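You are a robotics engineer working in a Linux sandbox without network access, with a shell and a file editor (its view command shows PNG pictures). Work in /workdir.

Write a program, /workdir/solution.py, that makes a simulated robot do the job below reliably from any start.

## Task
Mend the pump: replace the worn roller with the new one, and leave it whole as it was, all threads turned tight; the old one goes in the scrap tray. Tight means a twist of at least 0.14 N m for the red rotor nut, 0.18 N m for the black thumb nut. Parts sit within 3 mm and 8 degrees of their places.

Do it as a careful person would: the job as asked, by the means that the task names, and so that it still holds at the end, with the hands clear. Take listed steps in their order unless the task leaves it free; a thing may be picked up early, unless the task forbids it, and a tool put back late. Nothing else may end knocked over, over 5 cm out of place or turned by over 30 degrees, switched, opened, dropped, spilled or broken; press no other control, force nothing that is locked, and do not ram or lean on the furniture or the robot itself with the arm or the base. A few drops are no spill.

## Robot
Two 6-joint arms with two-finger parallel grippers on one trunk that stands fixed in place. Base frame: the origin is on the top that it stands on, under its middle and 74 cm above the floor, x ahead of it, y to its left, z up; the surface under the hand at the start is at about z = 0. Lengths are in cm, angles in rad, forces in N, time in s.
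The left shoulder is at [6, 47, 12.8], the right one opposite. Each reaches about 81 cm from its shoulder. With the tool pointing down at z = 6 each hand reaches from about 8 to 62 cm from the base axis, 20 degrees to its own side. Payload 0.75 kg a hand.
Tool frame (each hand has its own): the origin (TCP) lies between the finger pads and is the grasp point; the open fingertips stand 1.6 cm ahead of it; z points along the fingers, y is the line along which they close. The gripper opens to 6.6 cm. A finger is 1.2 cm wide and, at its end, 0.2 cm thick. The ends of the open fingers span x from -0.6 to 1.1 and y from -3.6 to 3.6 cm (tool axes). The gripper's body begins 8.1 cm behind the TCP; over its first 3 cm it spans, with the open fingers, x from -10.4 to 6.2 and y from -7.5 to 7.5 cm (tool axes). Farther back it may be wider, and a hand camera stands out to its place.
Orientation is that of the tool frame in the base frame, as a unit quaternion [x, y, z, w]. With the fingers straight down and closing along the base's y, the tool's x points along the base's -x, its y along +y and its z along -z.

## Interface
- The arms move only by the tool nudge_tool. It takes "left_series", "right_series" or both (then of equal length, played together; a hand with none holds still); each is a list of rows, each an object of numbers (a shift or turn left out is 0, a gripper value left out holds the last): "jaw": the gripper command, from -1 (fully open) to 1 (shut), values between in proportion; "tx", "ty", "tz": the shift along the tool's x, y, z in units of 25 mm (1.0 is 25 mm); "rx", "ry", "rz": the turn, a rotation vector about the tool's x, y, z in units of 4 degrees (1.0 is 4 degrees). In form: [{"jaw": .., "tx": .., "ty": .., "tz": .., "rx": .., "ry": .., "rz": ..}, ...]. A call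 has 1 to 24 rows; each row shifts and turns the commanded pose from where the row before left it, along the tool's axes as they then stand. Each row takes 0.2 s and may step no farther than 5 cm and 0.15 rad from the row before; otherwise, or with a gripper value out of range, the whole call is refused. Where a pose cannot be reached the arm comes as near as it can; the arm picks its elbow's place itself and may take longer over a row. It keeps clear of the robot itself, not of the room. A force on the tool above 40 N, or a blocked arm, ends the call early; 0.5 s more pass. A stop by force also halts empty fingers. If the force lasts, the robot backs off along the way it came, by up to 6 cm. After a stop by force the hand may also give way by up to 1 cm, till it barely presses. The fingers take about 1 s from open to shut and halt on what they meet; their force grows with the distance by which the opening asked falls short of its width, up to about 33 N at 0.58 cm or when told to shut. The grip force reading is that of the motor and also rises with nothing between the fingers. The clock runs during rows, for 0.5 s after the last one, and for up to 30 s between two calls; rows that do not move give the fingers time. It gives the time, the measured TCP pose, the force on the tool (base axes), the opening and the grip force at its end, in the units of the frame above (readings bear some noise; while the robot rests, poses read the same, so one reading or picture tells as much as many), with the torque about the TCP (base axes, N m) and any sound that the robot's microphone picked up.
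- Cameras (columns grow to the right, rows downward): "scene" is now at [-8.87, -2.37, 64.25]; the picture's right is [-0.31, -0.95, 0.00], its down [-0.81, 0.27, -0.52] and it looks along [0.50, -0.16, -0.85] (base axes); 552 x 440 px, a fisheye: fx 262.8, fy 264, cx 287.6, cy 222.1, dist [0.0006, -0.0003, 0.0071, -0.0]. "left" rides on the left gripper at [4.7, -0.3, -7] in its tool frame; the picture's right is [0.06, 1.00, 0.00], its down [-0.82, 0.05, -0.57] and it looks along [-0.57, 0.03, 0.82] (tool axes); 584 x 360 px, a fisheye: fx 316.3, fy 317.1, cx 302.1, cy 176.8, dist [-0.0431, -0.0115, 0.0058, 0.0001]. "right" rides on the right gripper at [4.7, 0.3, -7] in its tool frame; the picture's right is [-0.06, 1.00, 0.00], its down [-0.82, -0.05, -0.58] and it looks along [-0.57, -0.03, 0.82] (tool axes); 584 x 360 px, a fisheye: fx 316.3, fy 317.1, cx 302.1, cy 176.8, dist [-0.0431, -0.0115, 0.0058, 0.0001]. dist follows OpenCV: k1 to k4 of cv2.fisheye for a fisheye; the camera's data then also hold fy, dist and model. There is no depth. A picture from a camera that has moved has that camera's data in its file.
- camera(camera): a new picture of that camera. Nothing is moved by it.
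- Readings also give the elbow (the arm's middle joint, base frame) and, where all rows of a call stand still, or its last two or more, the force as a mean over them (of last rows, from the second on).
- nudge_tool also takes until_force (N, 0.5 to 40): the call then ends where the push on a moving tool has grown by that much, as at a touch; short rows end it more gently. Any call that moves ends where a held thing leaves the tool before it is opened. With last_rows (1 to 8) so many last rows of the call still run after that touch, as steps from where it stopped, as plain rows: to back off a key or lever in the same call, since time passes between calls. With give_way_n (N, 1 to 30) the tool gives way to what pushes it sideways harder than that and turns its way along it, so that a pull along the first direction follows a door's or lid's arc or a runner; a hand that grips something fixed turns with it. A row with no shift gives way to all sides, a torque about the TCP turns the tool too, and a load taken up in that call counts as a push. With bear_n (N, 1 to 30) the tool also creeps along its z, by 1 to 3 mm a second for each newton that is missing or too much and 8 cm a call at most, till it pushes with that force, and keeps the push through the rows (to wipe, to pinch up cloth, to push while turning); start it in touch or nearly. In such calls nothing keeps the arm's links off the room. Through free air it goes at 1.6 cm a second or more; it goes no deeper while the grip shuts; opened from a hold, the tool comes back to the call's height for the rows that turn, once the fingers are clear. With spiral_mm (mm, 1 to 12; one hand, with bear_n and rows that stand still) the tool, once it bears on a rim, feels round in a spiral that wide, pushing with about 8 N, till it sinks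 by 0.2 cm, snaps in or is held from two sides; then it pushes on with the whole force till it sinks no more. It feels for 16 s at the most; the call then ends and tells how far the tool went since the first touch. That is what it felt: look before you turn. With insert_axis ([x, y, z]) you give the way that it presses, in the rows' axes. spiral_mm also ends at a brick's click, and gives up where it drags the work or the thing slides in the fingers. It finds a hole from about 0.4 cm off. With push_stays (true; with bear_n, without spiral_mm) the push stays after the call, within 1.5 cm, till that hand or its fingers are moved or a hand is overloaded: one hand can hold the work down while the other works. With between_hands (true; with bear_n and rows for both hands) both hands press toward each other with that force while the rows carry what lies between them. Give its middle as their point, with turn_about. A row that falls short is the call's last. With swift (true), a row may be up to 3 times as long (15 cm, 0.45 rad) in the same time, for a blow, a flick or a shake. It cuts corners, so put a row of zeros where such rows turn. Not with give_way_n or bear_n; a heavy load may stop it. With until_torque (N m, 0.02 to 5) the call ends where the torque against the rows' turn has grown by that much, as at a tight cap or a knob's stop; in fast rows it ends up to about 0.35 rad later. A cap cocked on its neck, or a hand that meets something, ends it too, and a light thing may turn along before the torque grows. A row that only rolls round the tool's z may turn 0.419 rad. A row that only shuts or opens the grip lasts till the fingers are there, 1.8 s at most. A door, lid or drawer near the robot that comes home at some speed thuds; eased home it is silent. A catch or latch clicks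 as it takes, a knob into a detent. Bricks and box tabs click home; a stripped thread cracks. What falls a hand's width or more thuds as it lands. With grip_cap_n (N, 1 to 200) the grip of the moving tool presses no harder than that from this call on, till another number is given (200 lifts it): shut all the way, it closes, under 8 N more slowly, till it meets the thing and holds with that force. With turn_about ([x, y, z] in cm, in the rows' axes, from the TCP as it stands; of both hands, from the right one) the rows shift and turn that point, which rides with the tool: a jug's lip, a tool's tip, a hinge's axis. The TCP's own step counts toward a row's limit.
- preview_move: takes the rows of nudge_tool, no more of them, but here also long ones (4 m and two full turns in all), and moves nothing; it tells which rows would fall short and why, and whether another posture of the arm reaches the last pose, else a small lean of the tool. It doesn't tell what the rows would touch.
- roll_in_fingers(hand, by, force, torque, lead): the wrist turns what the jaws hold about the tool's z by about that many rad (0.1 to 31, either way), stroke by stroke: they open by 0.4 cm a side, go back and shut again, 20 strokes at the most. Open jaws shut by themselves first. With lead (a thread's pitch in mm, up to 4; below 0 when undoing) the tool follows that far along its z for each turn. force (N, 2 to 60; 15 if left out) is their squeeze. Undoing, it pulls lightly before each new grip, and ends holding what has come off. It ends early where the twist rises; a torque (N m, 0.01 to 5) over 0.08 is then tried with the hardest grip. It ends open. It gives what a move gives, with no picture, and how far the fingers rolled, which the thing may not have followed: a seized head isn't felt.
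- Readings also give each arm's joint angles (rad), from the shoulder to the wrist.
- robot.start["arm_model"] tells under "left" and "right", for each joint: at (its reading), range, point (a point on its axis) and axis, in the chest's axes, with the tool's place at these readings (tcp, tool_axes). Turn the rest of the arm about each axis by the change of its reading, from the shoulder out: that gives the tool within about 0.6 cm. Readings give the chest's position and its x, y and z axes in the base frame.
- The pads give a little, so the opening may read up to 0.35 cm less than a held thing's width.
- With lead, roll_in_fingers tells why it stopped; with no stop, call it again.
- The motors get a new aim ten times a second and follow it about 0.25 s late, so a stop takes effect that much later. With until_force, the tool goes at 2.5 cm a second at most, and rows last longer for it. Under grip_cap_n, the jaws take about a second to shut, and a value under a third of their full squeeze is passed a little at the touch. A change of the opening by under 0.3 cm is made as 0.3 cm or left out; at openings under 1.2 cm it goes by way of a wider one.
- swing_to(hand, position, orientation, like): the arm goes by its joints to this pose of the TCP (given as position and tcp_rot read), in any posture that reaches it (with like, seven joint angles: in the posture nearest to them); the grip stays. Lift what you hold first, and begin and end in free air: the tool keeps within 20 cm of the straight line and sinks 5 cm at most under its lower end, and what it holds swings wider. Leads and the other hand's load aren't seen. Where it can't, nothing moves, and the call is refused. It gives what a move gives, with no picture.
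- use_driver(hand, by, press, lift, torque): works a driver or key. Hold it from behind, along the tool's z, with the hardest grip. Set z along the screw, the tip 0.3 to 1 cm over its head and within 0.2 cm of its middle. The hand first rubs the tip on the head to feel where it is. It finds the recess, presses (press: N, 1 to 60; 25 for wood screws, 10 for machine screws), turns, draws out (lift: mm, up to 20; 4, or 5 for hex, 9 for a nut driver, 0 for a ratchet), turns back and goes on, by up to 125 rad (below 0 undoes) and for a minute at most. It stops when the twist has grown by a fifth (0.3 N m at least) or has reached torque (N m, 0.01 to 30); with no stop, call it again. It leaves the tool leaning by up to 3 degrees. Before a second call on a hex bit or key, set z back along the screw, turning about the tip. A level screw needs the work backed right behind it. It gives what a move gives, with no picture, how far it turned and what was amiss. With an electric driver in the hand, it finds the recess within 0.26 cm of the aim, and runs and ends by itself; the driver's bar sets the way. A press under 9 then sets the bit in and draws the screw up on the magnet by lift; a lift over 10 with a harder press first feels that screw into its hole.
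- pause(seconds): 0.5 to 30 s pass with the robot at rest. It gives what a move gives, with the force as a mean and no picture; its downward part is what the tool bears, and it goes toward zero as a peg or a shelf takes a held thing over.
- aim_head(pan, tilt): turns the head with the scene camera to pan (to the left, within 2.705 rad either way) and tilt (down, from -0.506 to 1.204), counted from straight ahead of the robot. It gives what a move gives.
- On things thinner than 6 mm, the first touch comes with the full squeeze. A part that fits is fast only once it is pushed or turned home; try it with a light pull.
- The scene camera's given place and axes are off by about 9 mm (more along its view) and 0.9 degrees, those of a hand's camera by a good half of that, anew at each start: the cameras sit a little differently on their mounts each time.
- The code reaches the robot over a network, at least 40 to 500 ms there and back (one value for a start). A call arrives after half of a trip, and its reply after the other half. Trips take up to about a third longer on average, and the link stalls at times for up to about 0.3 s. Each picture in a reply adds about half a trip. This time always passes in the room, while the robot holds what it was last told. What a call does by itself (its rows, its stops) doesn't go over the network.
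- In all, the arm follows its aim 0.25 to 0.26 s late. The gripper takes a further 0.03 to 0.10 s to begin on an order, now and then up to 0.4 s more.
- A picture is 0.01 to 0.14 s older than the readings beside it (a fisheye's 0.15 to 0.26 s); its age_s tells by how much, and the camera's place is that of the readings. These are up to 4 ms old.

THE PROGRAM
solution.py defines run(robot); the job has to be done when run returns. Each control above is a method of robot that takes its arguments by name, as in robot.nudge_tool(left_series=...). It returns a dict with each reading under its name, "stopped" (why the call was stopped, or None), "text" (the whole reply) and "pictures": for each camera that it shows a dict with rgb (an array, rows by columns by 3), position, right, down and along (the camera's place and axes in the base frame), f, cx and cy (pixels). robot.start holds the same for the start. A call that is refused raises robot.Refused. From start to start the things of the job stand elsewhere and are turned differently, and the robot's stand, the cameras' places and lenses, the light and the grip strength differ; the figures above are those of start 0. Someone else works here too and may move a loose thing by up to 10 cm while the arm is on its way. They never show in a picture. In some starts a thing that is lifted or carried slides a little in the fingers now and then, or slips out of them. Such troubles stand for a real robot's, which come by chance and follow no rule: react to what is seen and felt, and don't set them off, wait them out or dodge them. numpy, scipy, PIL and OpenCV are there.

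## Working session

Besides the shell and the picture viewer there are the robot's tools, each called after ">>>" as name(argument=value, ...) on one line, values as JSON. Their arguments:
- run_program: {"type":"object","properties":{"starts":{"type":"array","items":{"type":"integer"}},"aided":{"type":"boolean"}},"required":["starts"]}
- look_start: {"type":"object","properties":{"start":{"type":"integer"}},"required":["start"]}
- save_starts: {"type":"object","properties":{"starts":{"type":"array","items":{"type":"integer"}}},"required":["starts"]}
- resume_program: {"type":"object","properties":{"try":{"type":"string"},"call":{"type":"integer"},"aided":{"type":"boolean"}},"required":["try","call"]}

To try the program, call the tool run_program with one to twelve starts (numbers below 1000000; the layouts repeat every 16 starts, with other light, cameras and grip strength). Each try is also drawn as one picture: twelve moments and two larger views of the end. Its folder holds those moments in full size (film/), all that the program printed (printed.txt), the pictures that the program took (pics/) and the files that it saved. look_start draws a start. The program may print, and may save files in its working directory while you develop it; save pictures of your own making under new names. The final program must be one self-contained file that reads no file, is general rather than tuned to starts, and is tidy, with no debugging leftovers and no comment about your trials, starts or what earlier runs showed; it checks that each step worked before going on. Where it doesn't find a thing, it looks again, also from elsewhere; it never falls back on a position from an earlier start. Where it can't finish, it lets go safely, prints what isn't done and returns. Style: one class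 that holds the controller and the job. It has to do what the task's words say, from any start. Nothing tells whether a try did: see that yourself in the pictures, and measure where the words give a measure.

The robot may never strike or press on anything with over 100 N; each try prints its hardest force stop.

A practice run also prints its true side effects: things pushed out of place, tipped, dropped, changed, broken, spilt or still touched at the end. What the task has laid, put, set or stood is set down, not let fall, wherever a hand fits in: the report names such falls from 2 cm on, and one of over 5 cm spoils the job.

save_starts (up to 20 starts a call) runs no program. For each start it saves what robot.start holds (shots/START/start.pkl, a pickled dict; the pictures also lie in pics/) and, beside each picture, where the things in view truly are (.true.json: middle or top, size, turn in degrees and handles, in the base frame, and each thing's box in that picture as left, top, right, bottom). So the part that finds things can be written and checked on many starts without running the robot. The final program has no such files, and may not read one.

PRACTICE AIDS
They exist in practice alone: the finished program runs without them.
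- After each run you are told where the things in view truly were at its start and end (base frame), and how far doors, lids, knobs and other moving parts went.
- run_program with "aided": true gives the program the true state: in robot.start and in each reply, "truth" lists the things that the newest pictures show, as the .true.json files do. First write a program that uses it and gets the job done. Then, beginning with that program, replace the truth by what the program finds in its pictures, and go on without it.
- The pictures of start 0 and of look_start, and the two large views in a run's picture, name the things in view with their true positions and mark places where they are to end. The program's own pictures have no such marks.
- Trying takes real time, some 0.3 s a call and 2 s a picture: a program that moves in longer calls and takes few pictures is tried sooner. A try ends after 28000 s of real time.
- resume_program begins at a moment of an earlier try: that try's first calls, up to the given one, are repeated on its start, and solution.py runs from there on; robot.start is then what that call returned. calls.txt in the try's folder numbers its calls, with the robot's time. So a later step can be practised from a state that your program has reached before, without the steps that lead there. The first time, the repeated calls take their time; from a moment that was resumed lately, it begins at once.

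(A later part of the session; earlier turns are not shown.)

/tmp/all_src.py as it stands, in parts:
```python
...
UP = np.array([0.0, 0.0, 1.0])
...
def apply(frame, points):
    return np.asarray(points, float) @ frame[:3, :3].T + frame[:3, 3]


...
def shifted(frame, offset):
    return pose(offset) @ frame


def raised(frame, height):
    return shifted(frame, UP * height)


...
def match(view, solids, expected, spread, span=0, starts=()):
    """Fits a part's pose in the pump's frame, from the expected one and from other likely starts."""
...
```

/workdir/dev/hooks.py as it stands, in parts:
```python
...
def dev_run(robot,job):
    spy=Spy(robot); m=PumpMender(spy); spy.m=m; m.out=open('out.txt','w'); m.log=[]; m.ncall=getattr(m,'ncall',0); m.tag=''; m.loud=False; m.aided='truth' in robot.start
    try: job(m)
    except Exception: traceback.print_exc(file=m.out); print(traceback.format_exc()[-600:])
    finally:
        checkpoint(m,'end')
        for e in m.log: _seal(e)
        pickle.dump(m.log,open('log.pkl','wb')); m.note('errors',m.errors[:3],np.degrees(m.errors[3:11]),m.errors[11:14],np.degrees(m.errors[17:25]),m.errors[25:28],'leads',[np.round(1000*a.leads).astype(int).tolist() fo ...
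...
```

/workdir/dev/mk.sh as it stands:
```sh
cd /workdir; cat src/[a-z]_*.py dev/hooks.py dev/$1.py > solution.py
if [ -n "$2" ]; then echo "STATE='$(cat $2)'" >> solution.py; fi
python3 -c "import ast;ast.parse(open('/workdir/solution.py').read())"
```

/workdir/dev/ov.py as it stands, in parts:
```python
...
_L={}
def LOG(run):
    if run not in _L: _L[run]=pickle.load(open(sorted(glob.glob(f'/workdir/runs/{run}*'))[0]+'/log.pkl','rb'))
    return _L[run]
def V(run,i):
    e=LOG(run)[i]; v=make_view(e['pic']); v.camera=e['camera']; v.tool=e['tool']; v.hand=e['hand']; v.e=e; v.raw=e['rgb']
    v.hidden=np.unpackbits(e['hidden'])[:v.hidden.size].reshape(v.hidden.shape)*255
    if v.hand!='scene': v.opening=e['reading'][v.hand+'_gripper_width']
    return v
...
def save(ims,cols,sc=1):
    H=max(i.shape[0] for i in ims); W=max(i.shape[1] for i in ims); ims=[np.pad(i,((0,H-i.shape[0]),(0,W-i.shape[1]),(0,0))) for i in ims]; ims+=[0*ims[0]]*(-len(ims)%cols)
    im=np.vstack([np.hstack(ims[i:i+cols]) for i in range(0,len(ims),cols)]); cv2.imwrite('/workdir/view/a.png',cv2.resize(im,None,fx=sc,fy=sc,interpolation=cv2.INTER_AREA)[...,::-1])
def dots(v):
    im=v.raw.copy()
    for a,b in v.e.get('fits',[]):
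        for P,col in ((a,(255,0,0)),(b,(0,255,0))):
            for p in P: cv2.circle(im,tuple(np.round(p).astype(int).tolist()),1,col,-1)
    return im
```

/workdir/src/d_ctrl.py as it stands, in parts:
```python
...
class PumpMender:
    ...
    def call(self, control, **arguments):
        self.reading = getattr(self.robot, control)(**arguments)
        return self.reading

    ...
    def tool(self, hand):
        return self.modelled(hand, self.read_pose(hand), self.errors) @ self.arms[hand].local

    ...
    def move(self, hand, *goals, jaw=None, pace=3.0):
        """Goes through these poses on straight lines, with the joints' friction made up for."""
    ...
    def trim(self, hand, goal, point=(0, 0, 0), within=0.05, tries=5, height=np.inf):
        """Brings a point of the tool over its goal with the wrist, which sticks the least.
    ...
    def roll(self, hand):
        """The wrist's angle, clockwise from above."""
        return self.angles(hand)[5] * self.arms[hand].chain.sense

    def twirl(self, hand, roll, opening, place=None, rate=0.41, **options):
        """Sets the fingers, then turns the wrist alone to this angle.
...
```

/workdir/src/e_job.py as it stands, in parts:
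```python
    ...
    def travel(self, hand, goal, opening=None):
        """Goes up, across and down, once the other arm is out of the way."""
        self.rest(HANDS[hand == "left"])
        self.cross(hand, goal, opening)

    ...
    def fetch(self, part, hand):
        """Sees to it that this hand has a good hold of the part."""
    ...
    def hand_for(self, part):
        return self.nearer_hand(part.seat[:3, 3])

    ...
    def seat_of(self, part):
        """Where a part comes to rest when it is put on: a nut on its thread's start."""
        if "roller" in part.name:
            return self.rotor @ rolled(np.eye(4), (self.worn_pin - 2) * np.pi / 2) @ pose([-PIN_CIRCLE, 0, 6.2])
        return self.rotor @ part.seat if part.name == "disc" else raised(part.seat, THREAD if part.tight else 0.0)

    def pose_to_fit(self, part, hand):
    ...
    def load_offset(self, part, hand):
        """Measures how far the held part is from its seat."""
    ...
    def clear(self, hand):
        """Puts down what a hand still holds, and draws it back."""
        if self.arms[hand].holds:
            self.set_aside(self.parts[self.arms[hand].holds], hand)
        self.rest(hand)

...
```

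```bash
cd /workdir/dev; cat > e17.py <<'E'
LEFT=2
def job(m):
    m.setbacks=0
    part=m.parts['left thumb nut']; hand=m.hand_for(part); self=m
    m.fetch(part,hand)
    self.travel(hand, raised(self.pose_to_fit(part, hand), part.entry + 3.0)); self.load_offset(part, hand)
    for k in range(12):
        a=k*2.4; aside=np.array([np.cos(a),np.sin(a),0])*(0.1+0.01*k)
        self.travel(hand, shifted(self.pose_to_fit(part, hand), aside + UP * (part.entry + 0.7)))
        height = self.load_offset(part, hand)[2]
        goal, hole = shifted(self.pose_to_fit(part, hand), aside), self.arms[hand].grasp[:3, 3]
        self.trim(hand, raised(goal, height), hole, within=0.05, tries=6)
        goal = shifted(self.tool(hand), apply(goal, hole) - apply(self.tool(hand), hole))
        self.move(hand, raised(goal, part.entry - 1.05), pace=0.25)
        miss = self.load_offset(part, hand); res=[np.round(10*miss,1)]
        for j in range(2):
            if miss[2]>0.2:
                if k%2: self.trim(hand, shifted(self.tool(hand), -miss*[1,1,0]), hole, within=0.03, tries=2)
                else:
                    self.twirl(hand, self.roll(hand)+(0.8 if j==0 else -0.8), 0, self.seat_of(part)[:3, 3] + UP * (self.arms[hand].grasp[2, 3] - 0.4))
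                miss = self.load_offset(part, hand); res.append(np.round(10*miss,1))
        m.note('RES','trim' if k%2 else 'twirl',np.round(10*aside,1),*res)
        if k%2==0 and len(res)==2: self.twirl(hand, self.roll(hand)-1.0, 0)
        self.move(hand, raised(self.tool(hand), 1.2), pace=0.7)
def run(robot): dev_run(robot,job)
E
cd ..; sh dev/mk.sh e17 runs/023_start54/state_02.txt
```

```text
(no output)
```

>>> resume_program(try="023_start54", call=336)

```text
start 54: the program ran to its end; ended at 732 s after 132 calls; force stops 0; side effects: pump nut0 is still touched; picture: runs/026_start54/film.png
truly, at the start (base frame, cm): steel rotor middle [34.7, -7.0, 7.3], turned -90.0 degrees; roller middle [35.9, -21.9, 1.1], turned -122.0 degrees; roller middle [36.6, -7.0, 7.3], turned -90.0 degrees; roller middle [34.7, -5.1, 7.3], turned -90.0 degrees; blue rotor disc middle [34.7, -7.0, 8.9], turned -90.0 degrees; amber pump guard middle [34.7, -7.0, 11.7], turned -90.0 degrees; black thumb nut middle [34.7, -1.0, 13.0], turned -90.0 degrees; black thumb nut middle [34.7, -13.0, 13.0], turned -90.0 degrees; worn roller middle [32.8, -7.0, 7.3], turned -90.0 degrees; scrap tray top [40.6, -34.5, 0.4], turned -84.0 degrees; yellow piston middle [37.2, 39.8, 4.0], turned 90.0 degrees; filling nozzle middle [32.2, 39.8, 3.4], turned 90.0 degrees; red piston middle [37.2, 35.0, 4.0], turned 90.0 degrees; filling nozzle middle [32.2, 35.0, 3.4], turned 90.0 degrees; green piston middle [37.2, 30.2, 4.0], turned 90.0 degrees; leaflet middle [58.5, 59.0, 13.3], turned -90.0 degrees
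truly, at the end (base frame, cm): steel rotor middle [34.7, -7.0, 7.3], turned -91.0 degrees; roller middle [32.8, -6.9, 7.3], turned -61.0 degrees; roller middle [36.6, -7.0, 7.3], turned -91.0 degrees; roller middle [34.8, -5.1, 7.3], turned -91.0 degrees; blue rotor disc middle [34.7, -7.0, 8.9], turned -91.0 degrees; amber pump guard middle [34.7, -7.0, 11.7], turned -90.0 degrees; black thumb nut middle [34.6, -0.9, 15.4], turned -159.0 degrees; black thumb nut middle [34.7, -13.0, 13.0], turned 59.0 degrees; worn roller middle [40.4, -34.9, 1.5], turned 92.0 degrees; scrap tray top [40.6, -34.5, 0.4], turned -84.0 degrees; leaflet middle [52.5, -4.0, 13.3], turned -86.0 degrees; filling nozzle middle [32.2, 30.2, 3.4], turned 90.0 degrees; green piston middle [37.2, 30.2, 4.0], turned 90.0 degrees; filling nozzle middle [32.2, 35.0, 3.4], turned 90.0 degrees; red piston middle [37.2, 35.0, 4.0], turned 90.0 degrees; filling nozzle middle [32.2, 39.8, 3.4], turned 90.0 degrees
```

```bash
cd /workdir; grep -E 'RES|Error|!!' runs/026_start54/out.txt | tr -s ' '
```

```text
[356] RES twirl [1. 0. 0.] [1.9 0.5 3.2] [ 2.2 -1.6 3.2] [ 2.3 -0.1 2.8]
[370] RES trim [-0.8 0.7 0. ] [0.9 1.7 3.5] [ 0.5 -1.1 3.5] [0.2 0.2 3.8]
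[379] RES twirl [ 0.1 -1.2 0. ] [1.4 0.2 2.5] [ 1.5 -0.9 0.4]
[388] RES trim [0.8 1. 0. ] [ 2. -0.2 0.5]
[399] RES twirl [-1.4 -0.2 0. ] [-1.7 1.1 4.4] [1.2 0.8 3.3] [1.6 1.7 3.4]
[404] RES trim [ 1.3 -0.8 0. ] [1.9 0.2 0.5]
[413] RES twirl [-0.4 1.5 0. ] [-0.2 1.6 4.4] [ 2.3 -0.7 0.2]
[427] RES trim [-0.8 -1.5 0. ] [-1.6 -2.1 4.9] [1.2 0. 2.8] [ 1.2 -0.7 3.2]
[435] RES twirl [1.7 0.6 0. ] [2.2 0.4 0.6]
[450] RES trim [-1.8 0.7 0. ] [-1.7 2.2 4.6] [-0.9 -2.9 5.5] [0.5 0.6 3.9]
[455] RES twirl [ 0.8 -1.8 0. ] [2.4 0.5 0.9]
[467] RES trim [0.6 2. 0. ] [0.4 2.3 4.6] [-0.7 -1.1 8.8] [0.4 0.4 7.1]
```

```bash
cd /workdir/dev; cat > t26.py <<'E'
from ov import *
import re
from ov import _L
for run in sys.argv[1:]:
  for path in sorted(glob.glob(f'/workdir/runs/{run}*/log.pkl')):
    run=path.split('/')[-2]
    L=LOG(run); out=open(f'/workdir/runs/{run}/out.txt').read().split('\n'); c=np.r_[np.round((L[-1]['errors'][:2]-[29.7,3])/5)*5+[29.7,3],0]; D={}
    for k,line in enumerate(out):
        g=re.match(r'\[(\d+)\]\s+part (.*?) \[(.*?)\] tilt .*#(\d+)',line)
        if g: name,i=g[2],int(g[4])
        g=re.match(r'\[(\d+)\]\s+offset \[(.*?)\]',line)
        if g and 'nut' in name:
            off=np.array(g[2].split(),float)
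            seat={'left thumb nut':[0,6],'right thumb nut':[0,-6],'rotor nut':[0,0]}[name]
            T=[np.array(t['centre'])-c for t in L[i]['truth'] or [] if ' nut' in t['name'] and 'centre' in t]
            T=[t for t in T if np.linalg.norm(t[:2]-seat)<1]
            if T and off[2]<20: D.setdefault(name,[]).append(off[:2]-10*(T[0][:2]-seat))
    print(run,'; '.join(f"{n[:5]} n={len(d)} bias {np.round(np.mean(d,0),1)}" for n,d in D.items())); _L.clear()
E
./R t26.py 025 023 021 024_start6; cat > /tmp/v1.py <<'E'
from ov import *
L=LOG('025_start54'); print(len(L))
save([dots(V('025_start54',i)) for i in (len(L)-3,len(L)-2)],1,2)
E
./R /tmp/v1.py
```

```text
025_start54 left  n=4 bias [ 1.6 -0.2]
023_start48 rotor n=3 bias [-0.6  0.3]; right n=3 bias [0.5 0.2]; left  n=3 bias [-0.2 -0.2]
023_start49 rotor n=3 bias [-0.2  0.5]; right n=3 bias [1.1 0.2]; left  n=3 bias [0.8 0.9]
023_start51 rotor n=3 bias [-0.8  0.4]; right n=3 bias [0.7 0.6]; left  n=3 bias [-0.4 -0. ]
023_start52 rotor n=3 bias [-0.5  0.3]; right n=3 bias [1. 0.]; left  n=3 bias [-0.   0.4]
023_start54 rotor n=3 bias [-0.   0.1]; right n=3 bias [ 1.4 -0.6]; left  n=15 bias [ 2.1 -0.2]
023_start56 rotor n=3 bias [-0.3 -0.5]; right n=3 bias [-0.3 -0.1]; left  n=3 bias [ 0.4 -0.4]
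023_start57 rotor n=3 bias [0.4 0.7]; right n=3 bias [1.  0.7]; left  n=3 bias [-0.3 -0.1]
023_start58 rotor n=3 bias [-0.6  0.4]; right n=3 bias [-0.8  0. ]; left  n=3 bias [-0.2 -0.2]
021_start32 rotor n=3 bias [-0.5 -0.2]; right n=3 bias [-0.1 -0.5]; left  n=3 bias [ 0.1 -0.2]
021_start33 rotor n=3 bias [0.1 0.2]; right n=3 bias [0.7 0. ]; left  n=3 bias [1.1 0.9]
021_start34 rotor n=3 bias [-0.3  0.1]; right n=3 bias [ 0.1 -1.1]; left  n=3 bias [0.2 0.3]
021_start36 rotor n=3 bias [-0.8  0.1]; right n=3 bias [-0.5 -0.1]; left  n=3 bias [-0.  -0.4]
021_start37 rotor n=3 bias [-0.1  0.6]; right n=3 bias [0.7 0.7]; left  n=3 bias [-0.2  0.1]
021_start38 rotor n=3 bias [-1.2  0.2]; right n=3 bias [-0.2  0.2]; left  n=3 bias [-0.1  0.2]
021_start39 rotor n=3 bias [-0.2  0.7]; right n=3 bias [0.7 0.2]; left  n=3 bias [0.3 1.1]
021_start40 rotor n=3 bias [ 0.2 -0.3]; right n=3 bias [ 0.5 -0.3]; left  n=3 bias [-0.  -0.2]
021_start41 rotor n=3 bias [-0.2  0. ]; right n=3 bias [-0.5  0. ]; left  n=3 bias [-0.1  0.1]
021_start43 rotor n=3 bias [-0.4  0.4]; right n=3 bias [0.6 0.5]; left  n=3 bias [-1.1  0.5]
021_start45 rotor n=3 bias [-0.4  0.4]; right n=3 bias [-0.3  0.1]; left  n=3 bias [-0.9  0.4]
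021_start47 rotor n=3 bias [-0.5 -0.3]; right n=5 bias [ 0.7 -1. ]; left  n=3 bias [-0.2 -0.1]
024_start6 rotor n=3 bias [0.4 0.3]; right n=3 bias [1.3 0.9]; left  n=9 bias [0.9 1.3]
10
```

View /workdir/view/a.png

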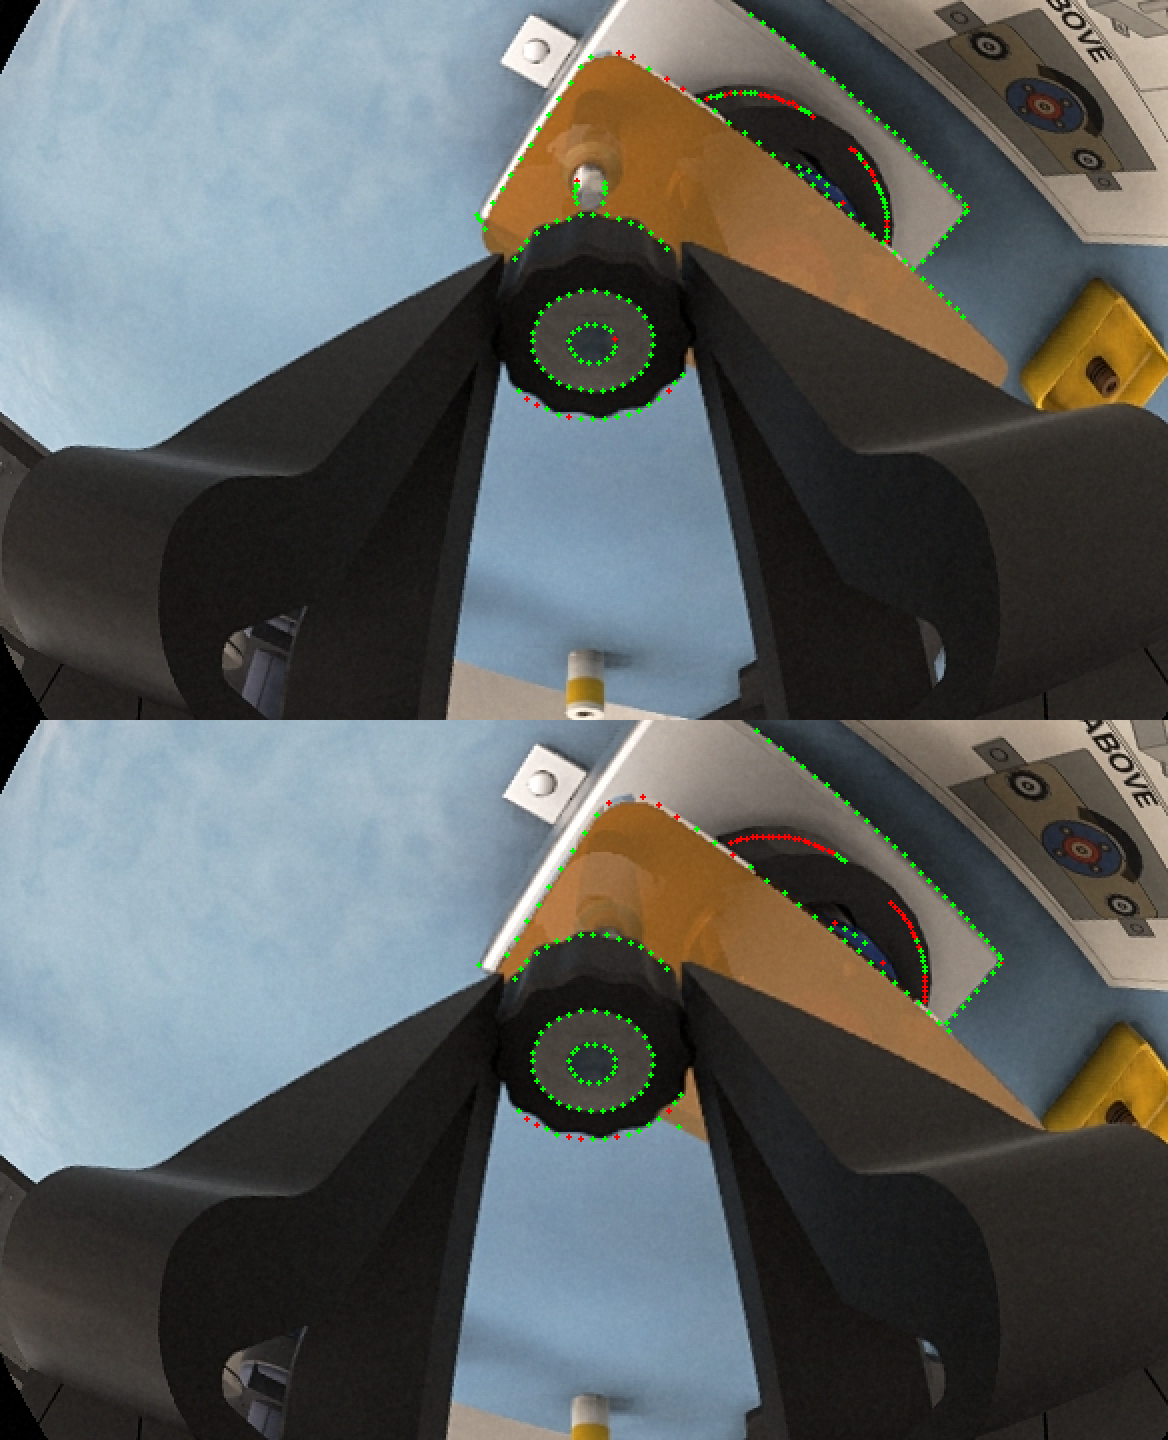

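```bash
cd /workdir/dev; cat > e17.py <<'E'
LEFT=2
def job(m):
    m.setbacks=0
    part=m.parts['left thumb nut']; hand=m.hand_for(part); self=m
    m.fetch(part,hand)
    self.travel(hand, raised(self.pose_to_fit(part, hand), part.entry + 3.0)); self.load_offset(part, hand)
    for k in range(8):
        a=k*2.4; aside=np.array([np.cos(a),np.sin(a),0])*(0.2+0.01*k)+[0.18,0,0]
        self.travel(hand, shifted(self.pose_to_fit(part, hand), aside + UP * (part.entry + 0.7)))
        height = self.load_offset(part, hand)[2]
        goal, hole = shifted(self.pose_to_fit(part, hand), aside), self.arms[hand].grasp[:3, 3]
        self.trim(hand, raised(goal, height), hole, within=0.05, tries=3)
        goal = shifted(self.tool(hand), apply(goal, hole) - apply(self.tool(hand), hole))
        self.move(hand, raised(goal, part.entry - 1.05), pace=0.25)
        miss = self.load_offset(part, hand); res=[np.round(10*miss,1)]
        if miss[2]>0.2:
            r=self.call('nudge_tool',**{hand+'_series':[{}]*3},bear_n=6,spiral_mm=4); self.arms[hand].command=None
            m.note('RES',r['text'].split('\n')[0][:300],[l[:300] for l in r['text'].split('\n') if not l.startswith(_SKIP)][1:],r[hand+'_ft_force'])
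            miss = self.load_offset(part, hand); res.append(np.round(10*miss,1))
        m.note('RES',np.round(10*aside,1),*res,np.round(10*self.arms[hand].grasp[:3,3],1))
        self.move(hand, raised(self.tool(hand), 1.2), pace=0.7)
def run(robot): dev_run(robot,job)
E
cd ..; sh dev/mk.sh e17 runs/023_start54/state_02.txt
```

```text
(no output)
```

>>> resume_program(try="023_start54", call=336)

```text
start 54: the program ran to its end; ended at 648 s after 23 calls; force stops 0; side effects: pump nut0 is still touched; picture: runs/027_start54/film.png
truly, at the start (base frame, cm): steel rotor middle [34.7, -7.0, 7.3], turned -90.0 degrees; roller middle [35.9, -21.9, 1.1], turned -122.0 degrees; roller middle [36.6, -7.0, 7.3], turned -90.0 degrees; roller middle [34.7, -5.1, 7.3], turned -90.0 degrees; blue rotor disc middle [34.7, -7.0, 8.9], turned -90.0 degrees; amber pump guard middle [34.7, -7.0, 11.7], turned -90.0 degrees; black thumb nut middle [34.7, -1.0, 13.0], turned -90.0 degrees; black thumb nut middle [34.7, -13.0, 13.0], turned -90.0 degrees; worn roller middle [32.8, -7.0, 7.3], turned -90.0 degrees; scrap tray top [40.6, -34.5, 0.4], turned -84.0 degrees; yellow piston middle [37.2, 39.8, 4.0], turned 90.0 degrees; filling nozzle middle [32.2, 39.8, 3.4], turned 90.0 degrees; red piston middle [37.2, 35.0, 4.0], turned 90.0 degrees; filling nozzle middle [32.2, 35.0, 3.4], turned 90.0 degrees; green piston middle [37.2, 30.2, 4.0], turned 90.0 degrees; leaflet middle [58.5, 59.0, 13.3], turned -90.0 degrees
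truly, at the end (base frame, cm): steel rotor middle [34.7, -7.0, 7.3], turned -91.0 degrees; roller middle [32.8, -6.9, 7.3], turned -61.0 degrees; roller middle [36.6, -7.0, 7.3], turned -91.0 degrees; roller middle [34.8, -5.1, 7.3], turned -91.0 degrees; blue rotor disc middle [34.7, -7.0, 8.9], turned -91.0 degrees; amber pump guard middle [34.7, -7.0, 11.7], turned -90.0 degrees; black thumb nut middle [34.9, -1.1, 15.7], turned -158.0 degrees; black thumb nut middle [34.7, -13.0, 13.0], turned 59.0 degrees; worn roller middle [40.4, -34.9, 1.5], turned 92.0 degrees; scrap tray top [40.6, -34.5, 0.4], turned -84.0 degrees; leaflet middle [52.5, -4.0, 13.3], turned -86.0 degrees; filling nozzle middle [32.2, 30.2, 3.4], turned 90.0 degrees; green piston middle [37.2, 30.2, 4.0], turned 90.0 degrees; filling nozzle middle [32.2, 35.0, 3.4], turned 90.0 degrees; red piston middle [37.2, 35.0, 4.0], turned 90.0 degrees; filling nozzle middle [32.2, 39.8, 3.4], turned 90.0 degrees
Traceback (most recent call last):
  File "solution.py", line 1787, in dev_run
    try: job(m)
         ~~~^^^
  File "solution.py", line 1824, in job
    self.travel(hand, shifted(self.pose_to_fit(part, hand), aside + UP * (part.entry + 0.7)))
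                              ~~~~~~~~~~~~~~~~^^^^^^^^^^^^
  File "solution.py", line 1499, in pose_to_fit
    raise RuntimeError(f"the {hand} hand can't fit the {part.name} as it holds it")
RuntimeError: the right hand can't fit the left thumb nut as it holds it
```

```bash
cd /workdir; grep -E 'RES|Error|!!|spiral' runs/027_start54/out.txt | tr -s ' ' | cut -c1-420
```

```text
[356] > nudge_tool right {'bear_n': 6, 'spiral_mm': 4} t 645.8 at [ 0.24 5.8 15.14] F [-5.6, -10.5, -3.7] Tz 0.03 w 2.6 31.5 roll -2.721 lead [ 0 30 -118 -5 106 7] stopped in row 3 (right hand): it sank and bears again, or is held from two sides; the commanded pose is now the measured one
[356] RES time: 645.8 ['stopped in row 3 (right hand): it sank and bears again, or is held from two sides; the commanded pose is now the measured one'] [-5.6, -10.5, -3.7]
[357] RES [3.8 0. 0. ] [ 3.5 -0.2 4.6] [ 2.1 -1.8 4.8] [-1.5 0.4 19.5]
 raise RuntimeError(f"the {hand} hand can't fit the {part.name} as it holds it")
RuntimeError: the right hand can't fit the left thumb nut as it holds it
```

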